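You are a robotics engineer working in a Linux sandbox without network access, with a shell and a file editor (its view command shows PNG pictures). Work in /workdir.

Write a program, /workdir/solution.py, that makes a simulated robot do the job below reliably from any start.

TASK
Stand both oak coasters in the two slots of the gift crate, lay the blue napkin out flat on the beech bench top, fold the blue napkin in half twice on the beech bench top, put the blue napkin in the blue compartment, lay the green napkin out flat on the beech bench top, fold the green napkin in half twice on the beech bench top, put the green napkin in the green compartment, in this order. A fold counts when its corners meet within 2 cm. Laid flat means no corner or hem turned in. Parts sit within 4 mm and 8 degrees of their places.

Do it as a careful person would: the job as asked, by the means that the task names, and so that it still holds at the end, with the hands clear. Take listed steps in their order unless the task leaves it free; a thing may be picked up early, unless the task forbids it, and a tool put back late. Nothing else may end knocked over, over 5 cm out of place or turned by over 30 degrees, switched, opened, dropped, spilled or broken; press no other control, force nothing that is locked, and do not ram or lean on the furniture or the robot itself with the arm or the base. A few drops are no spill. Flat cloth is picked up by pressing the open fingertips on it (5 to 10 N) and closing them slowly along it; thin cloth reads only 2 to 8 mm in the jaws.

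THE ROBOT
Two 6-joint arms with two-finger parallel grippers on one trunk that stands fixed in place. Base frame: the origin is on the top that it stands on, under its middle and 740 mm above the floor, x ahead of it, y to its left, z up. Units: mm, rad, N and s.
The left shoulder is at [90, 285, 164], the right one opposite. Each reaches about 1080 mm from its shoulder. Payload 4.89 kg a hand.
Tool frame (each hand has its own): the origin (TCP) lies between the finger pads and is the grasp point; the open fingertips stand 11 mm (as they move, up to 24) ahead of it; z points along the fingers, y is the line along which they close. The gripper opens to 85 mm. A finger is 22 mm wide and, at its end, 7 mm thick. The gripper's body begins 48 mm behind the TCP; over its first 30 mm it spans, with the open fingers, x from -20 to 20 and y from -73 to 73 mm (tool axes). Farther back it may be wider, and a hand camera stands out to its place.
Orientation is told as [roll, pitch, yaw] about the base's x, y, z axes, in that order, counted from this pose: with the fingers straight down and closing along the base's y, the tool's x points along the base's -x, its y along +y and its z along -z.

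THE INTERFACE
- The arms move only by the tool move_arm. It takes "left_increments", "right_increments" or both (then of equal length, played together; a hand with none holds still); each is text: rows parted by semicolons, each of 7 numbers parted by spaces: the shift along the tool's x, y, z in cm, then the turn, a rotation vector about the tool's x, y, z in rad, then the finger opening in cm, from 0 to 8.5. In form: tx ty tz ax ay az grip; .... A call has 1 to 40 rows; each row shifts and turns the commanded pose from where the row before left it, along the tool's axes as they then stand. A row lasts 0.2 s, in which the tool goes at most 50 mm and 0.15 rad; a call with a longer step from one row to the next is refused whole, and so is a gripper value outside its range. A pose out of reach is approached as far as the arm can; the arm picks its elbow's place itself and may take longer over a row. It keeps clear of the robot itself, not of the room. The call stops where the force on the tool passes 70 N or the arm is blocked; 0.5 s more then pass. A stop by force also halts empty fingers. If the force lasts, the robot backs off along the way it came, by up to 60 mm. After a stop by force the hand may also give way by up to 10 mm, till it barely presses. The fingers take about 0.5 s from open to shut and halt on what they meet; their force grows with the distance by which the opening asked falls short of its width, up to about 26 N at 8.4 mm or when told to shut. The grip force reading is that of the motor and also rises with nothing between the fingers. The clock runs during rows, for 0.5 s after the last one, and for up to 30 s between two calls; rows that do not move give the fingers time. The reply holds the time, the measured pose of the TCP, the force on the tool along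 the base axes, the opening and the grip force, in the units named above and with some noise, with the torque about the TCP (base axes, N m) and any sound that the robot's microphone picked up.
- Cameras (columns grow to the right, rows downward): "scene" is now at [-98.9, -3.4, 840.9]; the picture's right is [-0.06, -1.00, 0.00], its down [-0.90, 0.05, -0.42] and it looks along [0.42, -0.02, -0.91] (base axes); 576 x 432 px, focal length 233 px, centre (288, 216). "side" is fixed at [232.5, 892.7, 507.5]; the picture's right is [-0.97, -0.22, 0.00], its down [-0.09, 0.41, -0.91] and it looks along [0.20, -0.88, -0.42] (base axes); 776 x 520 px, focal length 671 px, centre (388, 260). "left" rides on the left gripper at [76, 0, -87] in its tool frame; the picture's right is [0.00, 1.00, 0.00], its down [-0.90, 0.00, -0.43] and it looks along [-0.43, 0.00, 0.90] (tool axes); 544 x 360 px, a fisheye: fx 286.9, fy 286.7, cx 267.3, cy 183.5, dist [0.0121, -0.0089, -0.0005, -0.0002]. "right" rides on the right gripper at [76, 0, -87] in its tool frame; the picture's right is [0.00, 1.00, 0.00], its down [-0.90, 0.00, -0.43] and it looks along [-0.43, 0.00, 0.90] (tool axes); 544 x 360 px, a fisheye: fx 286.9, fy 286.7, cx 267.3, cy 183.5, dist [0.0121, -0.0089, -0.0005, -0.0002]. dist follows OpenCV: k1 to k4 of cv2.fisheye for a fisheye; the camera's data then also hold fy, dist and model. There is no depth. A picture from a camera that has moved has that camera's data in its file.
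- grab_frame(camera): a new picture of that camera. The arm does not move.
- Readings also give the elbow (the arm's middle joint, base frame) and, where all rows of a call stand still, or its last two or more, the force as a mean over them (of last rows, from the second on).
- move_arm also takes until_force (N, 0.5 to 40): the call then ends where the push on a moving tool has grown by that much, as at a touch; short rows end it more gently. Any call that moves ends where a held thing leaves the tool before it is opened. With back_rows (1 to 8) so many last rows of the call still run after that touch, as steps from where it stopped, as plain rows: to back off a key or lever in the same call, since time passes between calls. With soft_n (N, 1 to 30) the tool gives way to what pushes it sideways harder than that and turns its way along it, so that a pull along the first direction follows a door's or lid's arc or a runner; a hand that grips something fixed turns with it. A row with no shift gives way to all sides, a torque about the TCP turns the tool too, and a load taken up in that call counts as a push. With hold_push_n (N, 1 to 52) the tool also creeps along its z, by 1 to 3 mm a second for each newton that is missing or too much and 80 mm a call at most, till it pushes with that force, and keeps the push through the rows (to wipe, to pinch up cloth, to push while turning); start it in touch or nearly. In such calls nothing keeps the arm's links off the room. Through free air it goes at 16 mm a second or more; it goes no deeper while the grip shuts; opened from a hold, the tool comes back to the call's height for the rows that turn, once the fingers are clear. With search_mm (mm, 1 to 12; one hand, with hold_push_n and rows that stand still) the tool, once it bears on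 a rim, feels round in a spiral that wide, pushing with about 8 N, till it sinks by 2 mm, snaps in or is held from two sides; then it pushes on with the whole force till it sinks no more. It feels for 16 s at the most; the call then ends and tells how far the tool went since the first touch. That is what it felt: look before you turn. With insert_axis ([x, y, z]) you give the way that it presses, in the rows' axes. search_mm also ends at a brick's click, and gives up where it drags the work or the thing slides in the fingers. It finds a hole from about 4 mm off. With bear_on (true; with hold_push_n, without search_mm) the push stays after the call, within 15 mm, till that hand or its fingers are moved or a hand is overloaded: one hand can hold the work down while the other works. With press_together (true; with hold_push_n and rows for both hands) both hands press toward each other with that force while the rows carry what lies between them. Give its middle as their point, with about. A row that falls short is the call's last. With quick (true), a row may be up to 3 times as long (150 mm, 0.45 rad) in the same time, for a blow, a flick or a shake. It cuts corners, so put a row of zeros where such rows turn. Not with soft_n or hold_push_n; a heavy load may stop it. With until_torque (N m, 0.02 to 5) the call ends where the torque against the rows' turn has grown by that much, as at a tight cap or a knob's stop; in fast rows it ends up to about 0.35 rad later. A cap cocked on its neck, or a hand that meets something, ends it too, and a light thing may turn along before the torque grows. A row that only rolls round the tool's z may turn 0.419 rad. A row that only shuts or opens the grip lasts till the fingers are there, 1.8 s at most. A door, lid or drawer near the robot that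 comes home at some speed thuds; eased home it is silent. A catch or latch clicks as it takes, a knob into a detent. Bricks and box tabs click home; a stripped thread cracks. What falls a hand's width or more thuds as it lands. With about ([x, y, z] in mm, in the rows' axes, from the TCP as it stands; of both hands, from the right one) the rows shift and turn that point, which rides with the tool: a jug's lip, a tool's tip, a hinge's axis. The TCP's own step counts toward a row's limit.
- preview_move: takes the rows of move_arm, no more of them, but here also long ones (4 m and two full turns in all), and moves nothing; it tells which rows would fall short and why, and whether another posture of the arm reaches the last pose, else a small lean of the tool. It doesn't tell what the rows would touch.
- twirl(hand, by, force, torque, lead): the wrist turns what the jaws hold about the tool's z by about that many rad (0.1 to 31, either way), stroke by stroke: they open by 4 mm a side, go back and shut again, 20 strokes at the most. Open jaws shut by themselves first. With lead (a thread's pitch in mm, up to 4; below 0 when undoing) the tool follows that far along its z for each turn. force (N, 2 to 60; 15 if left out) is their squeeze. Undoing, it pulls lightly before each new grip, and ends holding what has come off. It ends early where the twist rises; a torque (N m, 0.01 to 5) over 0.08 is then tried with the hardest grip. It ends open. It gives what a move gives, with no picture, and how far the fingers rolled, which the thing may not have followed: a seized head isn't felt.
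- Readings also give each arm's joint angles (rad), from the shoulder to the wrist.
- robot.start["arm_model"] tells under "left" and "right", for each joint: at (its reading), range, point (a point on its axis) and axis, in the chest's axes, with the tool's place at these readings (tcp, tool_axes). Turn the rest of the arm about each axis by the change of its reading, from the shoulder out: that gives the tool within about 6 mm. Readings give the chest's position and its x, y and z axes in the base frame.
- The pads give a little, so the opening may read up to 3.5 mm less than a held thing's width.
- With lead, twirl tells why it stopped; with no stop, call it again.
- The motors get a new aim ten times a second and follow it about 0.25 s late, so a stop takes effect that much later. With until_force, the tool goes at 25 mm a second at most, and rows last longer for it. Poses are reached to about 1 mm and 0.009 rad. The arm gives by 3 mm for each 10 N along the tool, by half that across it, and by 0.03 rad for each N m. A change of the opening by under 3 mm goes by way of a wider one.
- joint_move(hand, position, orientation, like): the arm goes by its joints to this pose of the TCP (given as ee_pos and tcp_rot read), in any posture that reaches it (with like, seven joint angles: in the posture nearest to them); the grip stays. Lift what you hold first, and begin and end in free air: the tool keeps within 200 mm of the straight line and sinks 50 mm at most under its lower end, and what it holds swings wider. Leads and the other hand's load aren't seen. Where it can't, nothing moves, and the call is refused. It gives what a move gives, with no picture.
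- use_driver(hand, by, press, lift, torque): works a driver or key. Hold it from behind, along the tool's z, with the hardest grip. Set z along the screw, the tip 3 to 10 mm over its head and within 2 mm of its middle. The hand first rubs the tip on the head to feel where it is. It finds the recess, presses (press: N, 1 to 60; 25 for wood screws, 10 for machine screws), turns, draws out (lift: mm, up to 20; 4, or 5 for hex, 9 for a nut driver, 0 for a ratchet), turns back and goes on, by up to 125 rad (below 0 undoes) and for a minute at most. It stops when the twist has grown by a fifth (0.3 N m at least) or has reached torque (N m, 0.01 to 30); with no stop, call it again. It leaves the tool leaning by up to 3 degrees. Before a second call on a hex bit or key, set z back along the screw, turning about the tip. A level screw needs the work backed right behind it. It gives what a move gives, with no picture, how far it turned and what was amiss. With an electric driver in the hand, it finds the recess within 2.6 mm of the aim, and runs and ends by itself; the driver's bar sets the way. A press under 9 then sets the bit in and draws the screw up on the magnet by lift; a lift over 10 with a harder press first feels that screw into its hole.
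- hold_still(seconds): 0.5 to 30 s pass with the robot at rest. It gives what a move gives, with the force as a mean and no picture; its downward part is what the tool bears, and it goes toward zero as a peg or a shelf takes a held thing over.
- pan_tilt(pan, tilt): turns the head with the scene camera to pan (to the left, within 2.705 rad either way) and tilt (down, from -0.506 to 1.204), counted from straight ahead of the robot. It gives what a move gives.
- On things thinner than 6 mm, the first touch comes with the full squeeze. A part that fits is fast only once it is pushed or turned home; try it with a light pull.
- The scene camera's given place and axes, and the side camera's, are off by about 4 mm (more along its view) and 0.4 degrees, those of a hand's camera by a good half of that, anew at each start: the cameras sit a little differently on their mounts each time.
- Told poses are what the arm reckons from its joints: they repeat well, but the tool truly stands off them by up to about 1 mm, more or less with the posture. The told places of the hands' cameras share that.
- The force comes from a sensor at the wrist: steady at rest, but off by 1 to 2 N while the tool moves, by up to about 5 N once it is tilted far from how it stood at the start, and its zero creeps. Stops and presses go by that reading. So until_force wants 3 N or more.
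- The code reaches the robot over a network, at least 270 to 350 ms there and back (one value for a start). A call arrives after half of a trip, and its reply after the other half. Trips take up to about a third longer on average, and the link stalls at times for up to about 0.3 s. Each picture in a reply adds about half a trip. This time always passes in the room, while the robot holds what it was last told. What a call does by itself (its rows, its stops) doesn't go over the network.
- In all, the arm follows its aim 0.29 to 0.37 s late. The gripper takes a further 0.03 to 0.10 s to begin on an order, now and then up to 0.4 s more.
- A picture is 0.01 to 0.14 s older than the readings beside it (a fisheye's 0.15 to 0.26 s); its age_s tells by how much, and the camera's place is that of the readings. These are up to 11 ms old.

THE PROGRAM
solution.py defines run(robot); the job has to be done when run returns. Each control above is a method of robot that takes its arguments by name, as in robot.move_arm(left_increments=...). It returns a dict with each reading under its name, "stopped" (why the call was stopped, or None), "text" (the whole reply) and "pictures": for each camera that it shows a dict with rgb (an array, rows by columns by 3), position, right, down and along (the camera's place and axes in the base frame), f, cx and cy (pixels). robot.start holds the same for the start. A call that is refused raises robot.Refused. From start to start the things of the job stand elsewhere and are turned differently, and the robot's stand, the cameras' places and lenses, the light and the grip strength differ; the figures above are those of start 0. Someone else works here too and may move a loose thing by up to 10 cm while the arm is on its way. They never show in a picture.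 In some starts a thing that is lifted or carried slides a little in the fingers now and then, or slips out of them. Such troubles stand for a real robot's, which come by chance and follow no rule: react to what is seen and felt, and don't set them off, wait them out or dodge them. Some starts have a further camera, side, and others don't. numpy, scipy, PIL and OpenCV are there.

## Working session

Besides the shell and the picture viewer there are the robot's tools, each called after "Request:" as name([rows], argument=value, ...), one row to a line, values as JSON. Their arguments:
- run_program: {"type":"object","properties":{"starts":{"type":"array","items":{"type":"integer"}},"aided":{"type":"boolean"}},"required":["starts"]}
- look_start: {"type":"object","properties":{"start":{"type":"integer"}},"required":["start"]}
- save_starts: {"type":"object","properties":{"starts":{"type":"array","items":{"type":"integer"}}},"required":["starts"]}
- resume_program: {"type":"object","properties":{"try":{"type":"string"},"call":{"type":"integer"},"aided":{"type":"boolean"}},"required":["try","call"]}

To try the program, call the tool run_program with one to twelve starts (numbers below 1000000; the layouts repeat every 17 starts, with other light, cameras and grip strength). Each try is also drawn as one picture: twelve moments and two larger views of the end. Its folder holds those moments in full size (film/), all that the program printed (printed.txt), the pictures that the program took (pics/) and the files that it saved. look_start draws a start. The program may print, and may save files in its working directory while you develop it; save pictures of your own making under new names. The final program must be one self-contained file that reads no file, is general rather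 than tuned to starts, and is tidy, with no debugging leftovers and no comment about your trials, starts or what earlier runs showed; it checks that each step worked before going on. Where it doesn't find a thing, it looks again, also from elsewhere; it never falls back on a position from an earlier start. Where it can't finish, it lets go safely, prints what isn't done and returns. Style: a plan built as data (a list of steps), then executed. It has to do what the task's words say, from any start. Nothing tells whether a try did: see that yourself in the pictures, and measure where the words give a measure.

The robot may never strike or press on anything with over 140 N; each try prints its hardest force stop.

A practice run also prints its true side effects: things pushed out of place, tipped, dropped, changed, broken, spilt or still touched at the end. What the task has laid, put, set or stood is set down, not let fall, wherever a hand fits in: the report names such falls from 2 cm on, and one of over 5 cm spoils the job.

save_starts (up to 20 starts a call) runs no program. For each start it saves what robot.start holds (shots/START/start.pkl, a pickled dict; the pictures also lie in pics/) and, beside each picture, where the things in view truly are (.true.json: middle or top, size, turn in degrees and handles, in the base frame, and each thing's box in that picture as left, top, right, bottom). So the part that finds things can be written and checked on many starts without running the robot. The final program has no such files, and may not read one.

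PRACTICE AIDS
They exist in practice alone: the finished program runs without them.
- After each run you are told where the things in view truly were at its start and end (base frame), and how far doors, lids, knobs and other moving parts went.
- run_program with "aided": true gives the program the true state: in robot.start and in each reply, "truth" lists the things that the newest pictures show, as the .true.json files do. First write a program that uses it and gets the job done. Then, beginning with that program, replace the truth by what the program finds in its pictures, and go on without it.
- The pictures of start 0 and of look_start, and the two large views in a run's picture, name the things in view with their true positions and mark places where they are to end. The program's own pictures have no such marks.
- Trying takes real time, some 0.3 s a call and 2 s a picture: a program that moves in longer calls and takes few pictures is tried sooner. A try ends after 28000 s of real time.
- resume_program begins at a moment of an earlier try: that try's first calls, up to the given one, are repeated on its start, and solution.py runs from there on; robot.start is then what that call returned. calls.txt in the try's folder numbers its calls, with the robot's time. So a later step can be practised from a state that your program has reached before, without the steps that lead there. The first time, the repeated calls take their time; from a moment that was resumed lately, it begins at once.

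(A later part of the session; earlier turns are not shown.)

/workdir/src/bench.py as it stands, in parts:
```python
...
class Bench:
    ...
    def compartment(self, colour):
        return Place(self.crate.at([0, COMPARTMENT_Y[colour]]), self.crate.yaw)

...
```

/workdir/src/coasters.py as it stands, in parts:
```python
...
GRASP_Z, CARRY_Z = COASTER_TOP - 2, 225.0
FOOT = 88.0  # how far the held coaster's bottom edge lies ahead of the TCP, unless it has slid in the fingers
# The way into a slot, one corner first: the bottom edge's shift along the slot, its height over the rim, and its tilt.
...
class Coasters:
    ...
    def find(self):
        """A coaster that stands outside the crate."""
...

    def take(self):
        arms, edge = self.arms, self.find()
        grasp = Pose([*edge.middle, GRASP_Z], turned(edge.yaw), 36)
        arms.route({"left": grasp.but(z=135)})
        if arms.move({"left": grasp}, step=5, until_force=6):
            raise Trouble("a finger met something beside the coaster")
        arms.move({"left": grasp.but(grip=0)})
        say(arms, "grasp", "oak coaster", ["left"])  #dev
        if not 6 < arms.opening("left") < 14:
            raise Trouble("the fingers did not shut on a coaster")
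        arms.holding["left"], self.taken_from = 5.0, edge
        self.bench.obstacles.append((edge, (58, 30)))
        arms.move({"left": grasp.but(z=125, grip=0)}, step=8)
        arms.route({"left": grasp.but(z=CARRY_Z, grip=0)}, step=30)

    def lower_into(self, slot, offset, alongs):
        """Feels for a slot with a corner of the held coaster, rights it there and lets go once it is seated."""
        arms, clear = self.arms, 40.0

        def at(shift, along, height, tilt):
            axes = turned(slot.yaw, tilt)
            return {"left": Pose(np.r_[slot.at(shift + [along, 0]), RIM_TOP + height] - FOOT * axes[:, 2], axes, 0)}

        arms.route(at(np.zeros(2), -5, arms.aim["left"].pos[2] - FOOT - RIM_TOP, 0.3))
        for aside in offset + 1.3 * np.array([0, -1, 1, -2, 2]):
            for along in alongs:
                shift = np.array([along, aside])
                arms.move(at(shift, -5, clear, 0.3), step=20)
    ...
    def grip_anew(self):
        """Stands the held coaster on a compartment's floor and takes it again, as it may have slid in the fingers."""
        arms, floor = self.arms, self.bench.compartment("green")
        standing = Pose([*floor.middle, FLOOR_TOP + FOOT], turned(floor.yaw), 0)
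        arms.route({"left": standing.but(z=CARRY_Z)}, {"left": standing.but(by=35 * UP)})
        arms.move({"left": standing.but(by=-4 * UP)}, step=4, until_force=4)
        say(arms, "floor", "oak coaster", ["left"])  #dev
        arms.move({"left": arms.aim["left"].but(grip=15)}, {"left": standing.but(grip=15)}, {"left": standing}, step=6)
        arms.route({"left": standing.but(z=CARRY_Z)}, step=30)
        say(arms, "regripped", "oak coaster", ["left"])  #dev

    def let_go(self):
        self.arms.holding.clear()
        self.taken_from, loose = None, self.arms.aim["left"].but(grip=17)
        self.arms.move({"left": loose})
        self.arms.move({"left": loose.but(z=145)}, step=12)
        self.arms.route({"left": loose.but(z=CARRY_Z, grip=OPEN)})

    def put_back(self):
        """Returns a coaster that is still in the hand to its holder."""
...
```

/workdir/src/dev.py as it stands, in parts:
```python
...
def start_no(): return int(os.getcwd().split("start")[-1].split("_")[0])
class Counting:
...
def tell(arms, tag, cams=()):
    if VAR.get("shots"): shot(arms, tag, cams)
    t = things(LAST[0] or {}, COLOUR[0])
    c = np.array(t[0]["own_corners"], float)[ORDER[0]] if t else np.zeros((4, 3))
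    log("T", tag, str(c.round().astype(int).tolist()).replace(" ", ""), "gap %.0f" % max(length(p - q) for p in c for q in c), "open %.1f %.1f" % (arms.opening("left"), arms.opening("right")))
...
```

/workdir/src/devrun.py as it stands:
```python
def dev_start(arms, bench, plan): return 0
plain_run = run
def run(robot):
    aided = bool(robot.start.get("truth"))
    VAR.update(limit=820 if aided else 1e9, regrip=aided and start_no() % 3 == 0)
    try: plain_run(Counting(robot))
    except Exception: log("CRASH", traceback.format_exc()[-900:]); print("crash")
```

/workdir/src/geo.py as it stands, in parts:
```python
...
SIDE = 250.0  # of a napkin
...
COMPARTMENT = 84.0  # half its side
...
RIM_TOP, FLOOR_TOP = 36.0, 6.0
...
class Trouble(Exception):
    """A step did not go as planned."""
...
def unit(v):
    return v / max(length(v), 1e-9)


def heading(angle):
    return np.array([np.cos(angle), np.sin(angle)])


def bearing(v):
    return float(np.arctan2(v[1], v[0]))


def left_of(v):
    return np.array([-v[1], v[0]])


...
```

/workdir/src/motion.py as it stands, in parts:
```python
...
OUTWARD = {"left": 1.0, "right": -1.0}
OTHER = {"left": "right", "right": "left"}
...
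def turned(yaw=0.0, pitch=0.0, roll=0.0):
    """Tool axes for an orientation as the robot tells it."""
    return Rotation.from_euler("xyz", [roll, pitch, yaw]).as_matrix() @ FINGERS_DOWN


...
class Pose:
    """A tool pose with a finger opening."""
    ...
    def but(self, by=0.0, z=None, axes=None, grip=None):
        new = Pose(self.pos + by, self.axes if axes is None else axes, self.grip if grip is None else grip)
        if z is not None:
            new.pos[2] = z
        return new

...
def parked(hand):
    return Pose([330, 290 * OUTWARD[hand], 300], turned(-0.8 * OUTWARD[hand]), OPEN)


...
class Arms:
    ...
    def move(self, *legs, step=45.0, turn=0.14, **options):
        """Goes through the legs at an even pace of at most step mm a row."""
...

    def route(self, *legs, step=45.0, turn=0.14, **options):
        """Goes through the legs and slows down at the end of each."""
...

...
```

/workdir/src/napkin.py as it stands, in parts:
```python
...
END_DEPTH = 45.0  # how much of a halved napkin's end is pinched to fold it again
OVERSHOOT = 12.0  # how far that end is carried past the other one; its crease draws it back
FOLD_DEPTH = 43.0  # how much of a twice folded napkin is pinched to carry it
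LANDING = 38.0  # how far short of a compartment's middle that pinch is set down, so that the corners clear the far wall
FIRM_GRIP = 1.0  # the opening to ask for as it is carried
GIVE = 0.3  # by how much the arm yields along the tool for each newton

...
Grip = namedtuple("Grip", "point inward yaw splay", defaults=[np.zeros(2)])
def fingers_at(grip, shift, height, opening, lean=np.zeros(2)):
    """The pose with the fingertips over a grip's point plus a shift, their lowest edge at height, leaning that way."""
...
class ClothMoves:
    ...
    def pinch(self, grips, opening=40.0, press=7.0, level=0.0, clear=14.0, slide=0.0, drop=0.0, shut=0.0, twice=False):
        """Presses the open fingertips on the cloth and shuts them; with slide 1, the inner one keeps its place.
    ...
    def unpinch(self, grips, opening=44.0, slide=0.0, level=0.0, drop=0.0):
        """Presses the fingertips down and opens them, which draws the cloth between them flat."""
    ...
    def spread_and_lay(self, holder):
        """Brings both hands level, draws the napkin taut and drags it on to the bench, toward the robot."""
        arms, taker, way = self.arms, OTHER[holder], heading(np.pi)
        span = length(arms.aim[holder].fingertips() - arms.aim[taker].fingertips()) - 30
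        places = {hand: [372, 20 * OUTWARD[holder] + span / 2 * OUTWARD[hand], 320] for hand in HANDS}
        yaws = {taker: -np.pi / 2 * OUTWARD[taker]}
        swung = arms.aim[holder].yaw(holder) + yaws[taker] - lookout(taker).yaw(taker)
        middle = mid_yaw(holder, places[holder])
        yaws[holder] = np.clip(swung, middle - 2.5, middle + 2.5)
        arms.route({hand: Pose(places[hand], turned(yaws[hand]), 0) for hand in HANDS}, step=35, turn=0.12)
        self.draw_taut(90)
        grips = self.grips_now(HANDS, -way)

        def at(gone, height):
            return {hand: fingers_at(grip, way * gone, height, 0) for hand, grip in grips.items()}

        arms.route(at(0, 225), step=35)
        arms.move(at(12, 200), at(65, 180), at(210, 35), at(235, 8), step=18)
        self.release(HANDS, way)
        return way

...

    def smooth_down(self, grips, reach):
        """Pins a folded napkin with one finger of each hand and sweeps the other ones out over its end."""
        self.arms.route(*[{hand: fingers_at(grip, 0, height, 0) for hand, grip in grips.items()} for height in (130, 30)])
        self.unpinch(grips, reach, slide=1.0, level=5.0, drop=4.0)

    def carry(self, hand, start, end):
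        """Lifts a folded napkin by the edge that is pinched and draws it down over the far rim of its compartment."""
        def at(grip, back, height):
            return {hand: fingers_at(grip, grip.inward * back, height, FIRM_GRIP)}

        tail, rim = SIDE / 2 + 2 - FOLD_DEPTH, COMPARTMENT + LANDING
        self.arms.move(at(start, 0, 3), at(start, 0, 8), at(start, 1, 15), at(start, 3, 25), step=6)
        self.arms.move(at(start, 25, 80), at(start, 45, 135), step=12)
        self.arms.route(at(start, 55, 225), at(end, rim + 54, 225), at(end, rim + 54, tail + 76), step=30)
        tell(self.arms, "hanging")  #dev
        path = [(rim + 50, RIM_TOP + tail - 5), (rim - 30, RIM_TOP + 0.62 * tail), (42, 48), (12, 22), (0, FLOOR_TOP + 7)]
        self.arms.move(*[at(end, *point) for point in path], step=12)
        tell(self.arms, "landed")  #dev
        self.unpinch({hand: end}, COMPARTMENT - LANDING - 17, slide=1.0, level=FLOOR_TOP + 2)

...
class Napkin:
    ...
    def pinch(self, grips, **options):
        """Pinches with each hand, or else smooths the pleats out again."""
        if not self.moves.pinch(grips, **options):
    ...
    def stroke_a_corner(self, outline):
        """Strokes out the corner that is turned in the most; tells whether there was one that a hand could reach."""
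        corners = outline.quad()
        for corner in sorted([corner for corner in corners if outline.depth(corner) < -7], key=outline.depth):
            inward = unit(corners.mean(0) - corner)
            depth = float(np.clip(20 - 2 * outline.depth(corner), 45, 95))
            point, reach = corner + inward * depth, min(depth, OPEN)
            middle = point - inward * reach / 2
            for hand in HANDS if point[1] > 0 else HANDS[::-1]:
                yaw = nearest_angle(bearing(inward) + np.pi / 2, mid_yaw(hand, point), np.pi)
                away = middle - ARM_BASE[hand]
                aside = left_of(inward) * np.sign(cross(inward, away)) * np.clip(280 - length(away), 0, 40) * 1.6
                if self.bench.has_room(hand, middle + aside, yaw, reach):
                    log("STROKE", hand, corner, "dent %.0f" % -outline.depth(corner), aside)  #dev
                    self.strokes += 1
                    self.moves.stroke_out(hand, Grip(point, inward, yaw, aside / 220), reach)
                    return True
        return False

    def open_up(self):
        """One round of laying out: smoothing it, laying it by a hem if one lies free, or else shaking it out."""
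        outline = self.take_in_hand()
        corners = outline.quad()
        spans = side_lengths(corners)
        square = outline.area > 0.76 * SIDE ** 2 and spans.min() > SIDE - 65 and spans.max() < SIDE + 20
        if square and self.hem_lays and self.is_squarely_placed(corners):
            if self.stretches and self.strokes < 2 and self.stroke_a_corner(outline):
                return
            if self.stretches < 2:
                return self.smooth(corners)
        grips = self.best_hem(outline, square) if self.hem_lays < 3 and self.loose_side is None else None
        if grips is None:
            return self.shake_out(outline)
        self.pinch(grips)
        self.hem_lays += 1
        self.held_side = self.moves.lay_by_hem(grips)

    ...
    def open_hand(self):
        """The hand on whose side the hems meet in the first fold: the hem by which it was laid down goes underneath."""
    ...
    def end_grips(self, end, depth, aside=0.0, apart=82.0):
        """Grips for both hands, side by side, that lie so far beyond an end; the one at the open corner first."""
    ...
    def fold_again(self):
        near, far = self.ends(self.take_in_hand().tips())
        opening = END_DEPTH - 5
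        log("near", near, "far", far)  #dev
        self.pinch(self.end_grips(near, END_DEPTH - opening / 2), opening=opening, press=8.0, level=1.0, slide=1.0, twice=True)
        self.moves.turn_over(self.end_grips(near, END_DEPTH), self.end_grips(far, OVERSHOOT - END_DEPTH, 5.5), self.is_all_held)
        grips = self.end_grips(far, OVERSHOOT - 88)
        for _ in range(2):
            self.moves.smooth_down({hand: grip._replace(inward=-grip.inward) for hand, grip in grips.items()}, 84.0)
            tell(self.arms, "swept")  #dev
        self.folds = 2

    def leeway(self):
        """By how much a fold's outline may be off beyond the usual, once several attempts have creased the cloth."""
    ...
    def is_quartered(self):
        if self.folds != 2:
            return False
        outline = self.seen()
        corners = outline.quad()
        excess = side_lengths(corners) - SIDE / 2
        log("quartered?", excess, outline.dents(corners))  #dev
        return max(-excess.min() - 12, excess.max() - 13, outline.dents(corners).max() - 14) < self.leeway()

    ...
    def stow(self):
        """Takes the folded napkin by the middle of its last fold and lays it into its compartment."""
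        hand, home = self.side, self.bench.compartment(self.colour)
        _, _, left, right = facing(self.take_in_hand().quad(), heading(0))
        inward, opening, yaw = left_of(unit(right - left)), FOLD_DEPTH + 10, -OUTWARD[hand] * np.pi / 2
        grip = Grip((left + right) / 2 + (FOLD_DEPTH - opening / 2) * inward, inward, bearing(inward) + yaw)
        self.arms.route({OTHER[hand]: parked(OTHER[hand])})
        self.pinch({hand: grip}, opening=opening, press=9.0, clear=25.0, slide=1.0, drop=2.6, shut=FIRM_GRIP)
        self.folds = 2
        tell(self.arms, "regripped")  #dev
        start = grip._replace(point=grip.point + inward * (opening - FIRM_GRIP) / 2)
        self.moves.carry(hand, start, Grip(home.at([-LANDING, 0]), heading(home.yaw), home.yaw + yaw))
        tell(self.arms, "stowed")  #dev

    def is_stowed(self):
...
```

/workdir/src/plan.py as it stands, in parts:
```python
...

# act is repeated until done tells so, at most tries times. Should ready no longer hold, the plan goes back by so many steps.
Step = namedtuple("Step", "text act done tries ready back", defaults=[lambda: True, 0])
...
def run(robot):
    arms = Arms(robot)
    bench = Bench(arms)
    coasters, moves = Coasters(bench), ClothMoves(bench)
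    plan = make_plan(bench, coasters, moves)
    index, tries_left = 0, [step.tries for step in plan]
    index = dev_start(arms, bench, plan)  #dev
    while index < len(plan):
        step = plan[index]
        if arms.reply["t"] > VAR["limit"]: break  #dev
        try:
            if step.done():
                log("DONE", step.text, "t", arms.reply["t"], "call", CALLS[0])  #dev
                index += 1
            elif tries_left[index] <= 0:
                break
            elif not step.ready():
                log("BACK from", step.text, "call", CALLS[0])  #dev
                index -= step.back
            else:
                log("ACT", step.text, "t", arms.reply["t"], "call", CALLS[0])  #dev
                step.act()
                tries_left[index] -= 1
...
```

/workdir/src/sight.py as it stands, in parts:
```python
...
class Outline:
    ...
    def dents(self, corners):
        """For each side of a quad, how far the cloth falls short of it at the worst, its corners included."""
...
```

```bash
cd /workdir; cp src/napkin.py src_old/napkin_060.py; cp src/coasters.py src_old/coasters_060.py; python3 - <<'E'
import re
def sub(path, pairs):
    s = open(path).read()
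    for a, b in pairs:
        assert s.count(a) == 1, (path, a, s.count(a))
        s = s.replace(a, b)
    open(path, 'w').write(s)

sub('src/napkin.py', [
('OVERSHOOT = 12.0', 'OVERSHOOT = 10.5'),
('OVERSHOOT - END_DEPTH, 5.5)', 'OVERSHOOT - END_DEPTH, 4.5)'),
('grips = self.end_grips(far, OVERSHOOT - 88)', 'grips = self.end_grips(far, -76)'),
('''FOLD_DEPTH = 43.0  # how much of a twice folded napkin is pinched to carry it
LANDING = 38.0  # how far short of a compartment's middle that pinch is set down, so that the corners clear the far wall
FIRM_GRIP = 1.0  # the opening to ask for as it is carried
''', '''FOLD_DEPTHS = (43.0, 49.0)  # how much of a twice folded napkin is pinched to carry it, at the first go and the second
FIRM_GRIP = 1.0  # the opening to ask for as it is carried
FULL_HOLD = 3.2  # the least opening that tells of both its halves in the jaws
TAIL_END = 46.0  # how far beyond a compartment's middle its corners are laid, clear of the far wall
'''),
('''    def smooth_down(self, grips, reach):
        """Pins a folded napkin with one finger of each hand and sweeps the other ones out over its end."""
        self.arms.route(*[{hand: fingers_at(grip, 0, height, 0) for hand, grip in grips.items()} for height in (130, 30)])
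        self.unpinch(grips, reach, slide=1.0, level=5.0, drop=4.0)

    def carry(self, hand, start, end):
        """Lifts a folded napkin by the edge that is pinched and draws it down over the far rim of its compartment."""
        def at(grip, back, height):
            return {hand: fingers_at(grip, grip.inward * back, height, FIRM_GRIP)}

        tail, rim = SIDE / 2 + 2 - FOLD_DEPTH, COMPARTMENT + LANDING
        self.arms.move(at(start, 0, 3), at(start, 0, 8), at(start, 1, 15), at(start, 3, 25), step=6)
        self.arms.move(at(start, 25, 80), at(start, 45, 135), step=12)
''', '''    def smooth_down(self, grips, reach, level=0.0):
        """Pins a folded napkin with one finger of each hand and sweeps the other ones out over its end."""
        self.arms.route(*[{hand: fingers_at(grip, 0, height, 0) for hand, grip in grips.items()} for height in (130, level + 30)])
        self.unpinch(grips, reach, slide=1.0, level=level + 5, drop=4.0)

    def raise_edge(self, hand, grip):
        """Raises the pinched edge of a folded napkin a little; tells whether both its halves stay in the jaws."""
        path = [(0, 3), (0, 8), (1, 15), (3, 25)]
        self.arms.move(*[{hand: fingers_at(grip, grip.inward * back, height, FIRM_GRIP)} for back, height in path], step=6)
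        tell(self.arms, "tried")  #dev
        return self.arms.opening(hand) > FULL_HOLD

    def carry(self, hand, start, tail, home):
        """Lifts a folded napkin, of which tail hangs from the jaws, and draws it down over a compartment's far rim."""
        def at(grip, back, height):
            return {hand: fingers_at(grip, grip.inward * back, height, FIRM_GRIP)}

        short = tail - TAIL_END
        end, rim = Grip(home.at([-short, 0]), heading(home.yaw), home.yaw + CROSSWISE[hand]), COMPARTMENT + short
        self.arms.move(at(start, 25, 80), at(start, 45, 135), step=12)
        tell(self.arms, "aloft")  #dev
'''),
('self.unpinch({hand: end}, COMPARTMENT - LANDING - 17,', 'self.unpinch({hand: end}, COMPARTMENT - short - 17,'),
('GIVE = 0.3  #', 'CROSSWISE = {"left": -np.pi / 2, "right": np.pi / 2}  # the yaw at which the fingers close along x, camera outward\nGIVE = 0.3  #'),
('yaws = {taker: -np.pi / 2 * OUTWARD[taker]}', 'yaws = {taker: CROSSWISE[taker]}'),
('''        inward, opening, yaw = left_of(unit(right - left)), FOLD_DEPTH + 10, -OUTWARD[hand] * np.pi / 2
        grip = Grip((left + right) / 2 + (FOLD_DEPTH - opening / 2) * inward, inward, bearing(inward) + yaw)
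        self.arms.route({OTHER[hand]: parked(OTHER[hand])})
        self.pinch({hand: grip}, opening=opening, press=9.0, clear=25.0, slide=1.0, drop=2.6, shut=FIRM_GRIP)
        self.folds = 2
        tell(self.arms, "regripped")  #dev
        start = grip._replace(point=grip.point + inward * (opening - FIRM_GRIP) / 2)
        self.moves.carry(hand, start, Grip(home.at([-LANDING, 0]), heading(home.yaw), home.yaw + yaw))
        tell(self.arms, "stowed")  #dev
''', '''        edge, inward = (left + right) / 2, left_of(unit(right - left))

        def grip_at(depth):
            return Grip(edge + depth * inward, inward, bearing(inward) + CROSSWISE[hand])

        self.arms.route({OTHER[hand]: parked(OTHER[hand])})
        for depth in FOLD_DEPTHS:
            opening = depth + 10
            self.pinch({hand: grip_at(depth - opening / 2)}, opening=opening, press=9.0, clear=25.0, slide=1.0, drop=2.6,
                       shut=FIRM_GRIP)
            self.folds = 2
            tell(self.arms, "regripped %d" % depth)  #dev
            if self.moves.raise_edge(hand, grip_at(depth)) or depth == FOLD_DEPTHS[-1]:
                break
            edge = edge - 12 * inward  # drawing it back as it is set down keeps it from buckling
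            self.moves.unpinch({hand: grip_at(depth)}, opening, slide=1.0, level=2.0)
            tell(self.arms, "relaid")  #dev
        self.moves.carry(hand, grip_at(depth), SIDE / 2 + 2 - depth, home)
        tell(self.arms, "stowed")  #dev
        pin = home.at([-24, 40 * OUTWARD[self.open_hand()]])
        self.moves.smooth_down({hand: Grip(pin, -heading(home.yaw), home.yaw + CROSSWISE[hand])}, 76.0, FLOOR_TOP)
        tell(self.arms, "smoothed")  #dev
'''),
('return max(-excess.min() - 12, excess.max() - 13, outline.dents(corners).max() - 14) < self.leeway()',
 'return max(-excess.min() - 13, excess.max() - 17, outline.dents(corners).max() - 18) < self.leeway()'),
('if outline.depth(corner) < -7]', 'if outline.depth(corner) < -10]'),
('if self.stretches and self.strokes < 2 and self.stroke_a_corner(outline):', 'if self.strokes < self.stretches and self.stroke_a_corner(outline):'),
])
sub('src/coasters.py', [
('''        arms.move({"left": arms.aim["left"].but(grip=15)}, {"left": standing.but(grip=15)}, {"left": standing}, step=6)
        arms.route({"left": standing.but(z=CARRY_Z)}, step=30)
        say(arms, "regripped", "oak coaster", ["left"])  #dev
''', '''        arms.holding.clear()
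        for gap in (15, 30, 30):
            arms.move({"left": arms.aim["left"].but(grip=gap)})
            if self.pick(standing.but(grip=gap)):
                return
        raise Trouble("the coaster keeps slipping out of the fingers")
'''),
('''    def take(self):
        arms, edge = self.arms, self.find()
        grasp = Pose([*edge.middle, GRASP_Z], turned(edge.yaw), 36)
        arms.route({"left": grasp.but(z=135)})
        if arms.move({"left": grasp}, step=5, until_force=6):
''', '''    def pick(self, grasp):
        """Lowers the open fingers round a coaster, shuts them and lifts it; tells whether it came along."""
        arms = self.arms
        if arms.move({"left": grasp}, step=5, until_force=6):
'''),
('''        arms.holding["left"], self.taken_from = 5.0, edge
        self.bench.obstacles.append((edge, (58, 30)))
        arms.move({"left": grasp.but(z=125, grip=0)}, step=8)
        arms.route({"left": grasp.but(z=CARRY_Z, grip=0)}, step=30)
''', '''        arms.move({"left": grasp.but(z=125, grip=0)}, step=8)
        if arms.opening("left") < COASTER_HOLD:
            return False
        arms.holding["left"] = COASTER_HOLD
        arms.route({"left": grasp.but(z=CARRY_Z, grip=0)}, step=30)
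        return True

    def take(self):
        edge = self.taken_from = self.find()
        self.bench.obstacles.append((edge, (58, 30)))
        grasp = Pose([*edge.middle, GRASP_Z], turned(edge.yaw), 36)
        self.arms.route({"left": grasp.but(z=135)})
        if not self.pick(grasp):
            raise Trouble("the coaster slipped out of the fingers")
'''),
('if not 6 < arms.opening("left") < 14:', 'if not COASTER_HOLD < arms.opening("left") < 14:'),
('FOOT = 88.0', 'COASTER_HOLD = 5.5  # the least opening that tells of a coaster in the jaws\nFOOT = 88.0'),
])
sub('src/plan.py', [
('''        if arms.reply["t"] > VAR["limit"]: break  #dev
''', ''),
('elif tries_left[index] <= 0:', 'elif tries_left[index] <= 0 or arms.reply["t"] > PATIENCE:'),
('# act is repeated', 'PATIENCE = 1500.0  # seconds after which no further attempt is begun\n\n# act is repeated'),
])
open('src/devrun.py','w').write('''def dev_start(arms, bench, plan): return 0
plain_run = run
def run(robot):
    global PATIENCE
    aided = bool(robot.start.get("truth"))
    if aided: PATIENCE = 840
    VAR.update(regrip=aided and start_no() % 6 == 0)
    try: plain_run(Counting(robot))
    except Exception: log("CRASH", traceback.format_exc()[-900:]); print("crash")
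''')
E
python3 tools/build.py; cat tools/dry3.py | head -70; sed -n '/def put_back/,/def stand(/p' src/coasters.py
```

```text
built 1681 lines
import sys,os,re
# dry3.py [crate y]: runs each napkin action on a fake robot with made-up outlines; tells rows that are out of reach
src=open('/workdir/tools/dry2.py').read()
cy=float(sys.argv[1]) if len(sys.argv)>1 else 25.0
sys.argv=['x','8','018_start8']
exec(src[:src.index("F=Fake()")])
F=Fake(); S.shot=lambda *a,**k:None
exec(os.environ.get('V',''))
arms=S.Arms(F); bench=S.Bench(arms); moves=S.ClothMoves(bench); bench.crate=S.Place([475,cy],0)
def rect(mid,size,yaw=0):
    c=S.Place(mid,yaw).at(np.array([[1,1],[-1,1],[-1,-1],[1,-1]])*np.array(size)/2)
    return S.Outline(np.vstack([np.linspace(a,b,100)[:-1] for a,b in S.sides(c)]))
look=lambda: arms.route({"left":S.Pose([272,0,300],S.turned(0,0.15),85),"right":S.parked("right")})
exec(open(os.environ.get('CASES','/workdir/tools/cases.py')).read())
    def put_back(self):
        """Returns a coaster that is still in the hand to its holder."""
        if self.taken_from and self.arms.holding:
            over = Pose([*self.taken_from.middle, CARRY_Z], turned(self.taken_from.yaw), 0)
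            self.arms.route({"left": self.arms.aim["left"].but(z=CARRY_Z)}, {"left": over}, {"left": over.but(z=155)})
            self.arms.move({"left": over.but(z=GRASP_Z - 6)}, step=4, until_force=6)
            self.let_go()
        self.taken_from = None

    def stand(self, slot):
```

```bash
cd /workdir; python3 - <<'E'
p='src/coasters.py'; s=open(p).read()
s=s.replace('''        self.bench.obstacles.append((edge, (58, 30)))
        grasp = Pose''','''        grasp = Pose''')
s=s.replace('''            raise Trouble("the coaster slipped out of the fingers")
''','''            raise Trouble("the coaster slipped out of the fingers")
        self.bench.obstacles.append((edge, (58, 30)))
''')
open(p,'w').write(s)
E
python3 tools/build.py; cat tools/cases.py | head -40; sed -n '/class Fake/,/F=Fake/p' tools/dry2.py; for y in 25 -125; do timeout 200 python3 tools/dry3.py $y 2>&1 | tail -15 | cut -c1-200; done
```

```text
built 1681 lines
S.tell=S.order_corners=lambda *a,**k:None
def eared(mid,k):
    c=S.Place(mid,0).at(np.array([[1,1],[-1,1],[-1,-1],[1,-1]])*125.0); a=c[k]; pts=list(c); pts[k:k+1]=[a+S.unit(c[k-1]-a)*20,a+S.unit(c[(k+1)%4]-a)*20]
    return S.Outline(np.vstack([np.linspace(a,b,100)[:-1] for a,b in S.sides(np.array(pts))]))
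for colour,s in (("blue",1),("green",-1)):
    nap=S.Napkin(moves,colour); nap.held_side=np.array([0,-s*1.0])
    def do(name,o,f):
        look(); t=F.r['t']; nap.outline=o; print('--',colour,name,f(),'%.0f s'%(F.r['t']-t))
    for k in (1,2): do('stroke',eared([220,-70*s],k),lambda:nap.stroke_a_corner(nap.outline))
    do('smooth',rect([228,-65*s],[250,250],0.03),lambda:nap.smooth(nap.outline.quad()))
    do('flat',rect([228,-65*s],[250,250],0.03),nap.is_flat)
    do('f1',rect([228,-65*s],[250,250],0.13),nap.fold_once)
    nap.is_all_held=lambda:True
    for k in range(0,3,2): do('f2',rect([222,20*s],[252,123],0.02*k-0.02),nap.fold_again)
    do('f2 mirrored',rect([222,-20*s],[252,123],0.0),nap.fold_again)
    nap.is_all_held=lambda:False
    def f2():
        try: nap.fold_again()
        except S.Trouble as e: return e
    do('f2 back',rect([222,20*s],[250,123],0.02),f2)
    do('stow',rect([285,-15],[120,125],0.05),nap.stow)
    nap.loose_side=S.unit(np.array([1.0,S.OUTWARD[nap.open_hand()]]))
    for o in (rect([225,10*s],[252,123],0.0),rect([290,10*s],[125,125],0.03)): print(nap.best_tip(o))
    for sgn in (1,-1):
        nap.loose_side=np.array([0.0,sgn]); print(nap.best_tip(rect([230,30*sgn],[125,125],0.8)))
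class Fake:
    class Refused(Exception): pass
    def __init__(s):
        s.start=pickle.load(open('/workdir/shots/6/start.pkl','rb')); s.r=dict(s.start); s.held=2.0; s.n={}; s.last=None; s.said=set()
        s.p={h:np.array(s.start[h+'_ee_pos'],float) for h in S.HANDS}; s.R={h:S.turned(0) for h in S.HANDS}
        s.q={h:np.array(s.start[h+'_joint angles'])[kin.J] for h in S.HANDS}
    def move_arm(s,**kw):
        who=[f.function for f in inspect.stack()[1:7] if f.function not in('play','follow','move','route','g')][:1]
        for h in S.HANDS:
            if h+'_increments' not in kw: continue
            rows=np.array([r.split() for r in kw[h+'_increments'].split(';')],float); assert len(rows)<=40
            rng=np.array([kin.M[h]['range'][j] for j in kin.J]); bad=None; k=3 if kw.get('quick') else 1
            for r in rows:
                if np.linalg.norm(r[:3])>5*k or np.linalg.norm(r[3:6])>0.15*k: print('TOO LONG',who,r)
                s.p[h]=s.p[h]+s.R[h]@r[:3]*10; s.R[h]=s.R[h]@R.from_rotvec(r[3:6]).as_matrix()
                s.q[h],e=kin.ik(h,s.p[h],s.R[h],s.q[h]); m=np.minimum(s.q[h]-rng[:,0],rng[:,1]-s.q[h])
                if e>0.01 or m.min()<0: bad=(s.p[h].round().tolist(),round(e,3),int(m.argmin()),round(m.min(),2))
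            if bad: print('REACH',who,h,bad)
            s.r[h+'_ee_pos']=s.p[h].tolist(); s.r[h+'_tcp_rot']=R.from_matrix(s.R[h]@S.FINGERS_DOWN).as_euler('xyz').tolist()
            s.r[h+'_opening']=max(rows[-1,6]*10,s.held)
        s.r['t']+=len(rows)*0.2+0.9; s.r['stopped']=None; s.r['text']=''
        return dict(s.r)
    def hold_still(s,seconds): s.r['t']+=seconds; return dict(s.r)
    def grab_frame(s,camera):
        names=[f.function.replace('_','') for f in inspect.stack()[1:6]]
        tag=[n for n in names if n not in('g','snap','look')][0]
        fs=[find(n) for n in order[tag]] if tag in order else sorted(glob.glob('/workdir/runs/%s/snaps/*_%s_*.png'%(run,tag)))
        if fs:
            k=s.n.get(tag,0); s.n[tag]=k+1; s.last=load(fs[min(k,len(fs)-1)]); s.r['truth']=s.last.get('truth')
        return dict(s.r,pictures={camera:s.last})
F=Fake()
('right', Grip(point=array([231.1, -81.5]), inward=array([-0.,  1.]), yaw=np.float64(2.220446049250313e-16), splay=array([0., 0.])))
-- green stroke True 14 s
-- green stroke True 14 s
-- green smooth None 24 s
-- green flat True 0 s
-- green f1 None 26 s
-- green f2 None 51 s
-- green f2 None 51 s
-- green f2 mirrored None 50 s
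-- green f2 back the lower layer did not come along 31 s
-- green stow None 69 s
('right', Grip(point=array([324.1, -45.6]), inward=array([-0.7,  0.7]), yaw=np.float64(0.7853981633974485), splay=array([0., 0.])))
('right', Grip(point=array([328.1, -44.7]), inward=array([-0.7,  0.7]), yaw=np.float64(0.7853981633974483), splay=array([0., 0.])))
('left', Grip(point=array([228.7,  81.6]), inward=array([-0., -1.]), yaw=np.float64(-2.220446049250313e-16), splay=array([0., 0.])))
('right', Grip(point=array([231.1, -81.5]), inward=array([-0.,  1.]), yaw=np.float64(2.220446049250313e-16), splay=array([0., 0.])))
('right', Grip(point=array([231.1, -81.5]), inward=array([-0.,  1.]), yaw=np.float64(2.220446049250313e-16), splay=array([0., 0.])))
-- green stroke True 14 s
-- green stroke True 14 s
-- green smooth None 24 s
-- green flat True 0 s
-- green f1 None 26 s
-- green f2 None 51 s
-- green f2 None 51 s
-- green f2 mirrored None 50 s
-- green f2 back the lower layer did not come along 31 s
-- green stow None 68 s
('right', Grip(point=array([324.1, -45.6]), inward=array([-0.7,  0.7]), yaw=np.float64(0.7853981633974485), splay=array([0., 0.])))
('right', Grip(point=array([328.1, -44.7]), inward=array([-0.7,  0.7]), yaw=np.float64(0.7853981633974483), splay=array([0., 0.])))
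('left', Grip(point=array([228.7,  81.6]), inward=array([-0., -1.]), yaw=np.float64(-2.220446049250313e-16), splay=array([0., 0.])))
('right', Grip(point=array([231.1, -81.5]), inward=array([-0.,  1.]), yaw=np.float64(2.220446049250313e-16), splay=array([0., 0.])))
```

```bash
cd /workdir; ls; wc -l solution.py; python3 -c "import ast;ast.parse(open('solution.py').read());print('ok')"; python3 -c "import solution; print('imp ok')"
```

```text
exp
pics
runs
shots
solution.py
src
src_old
start0
tools
view
1679 solution.py
ok
imp ok
```

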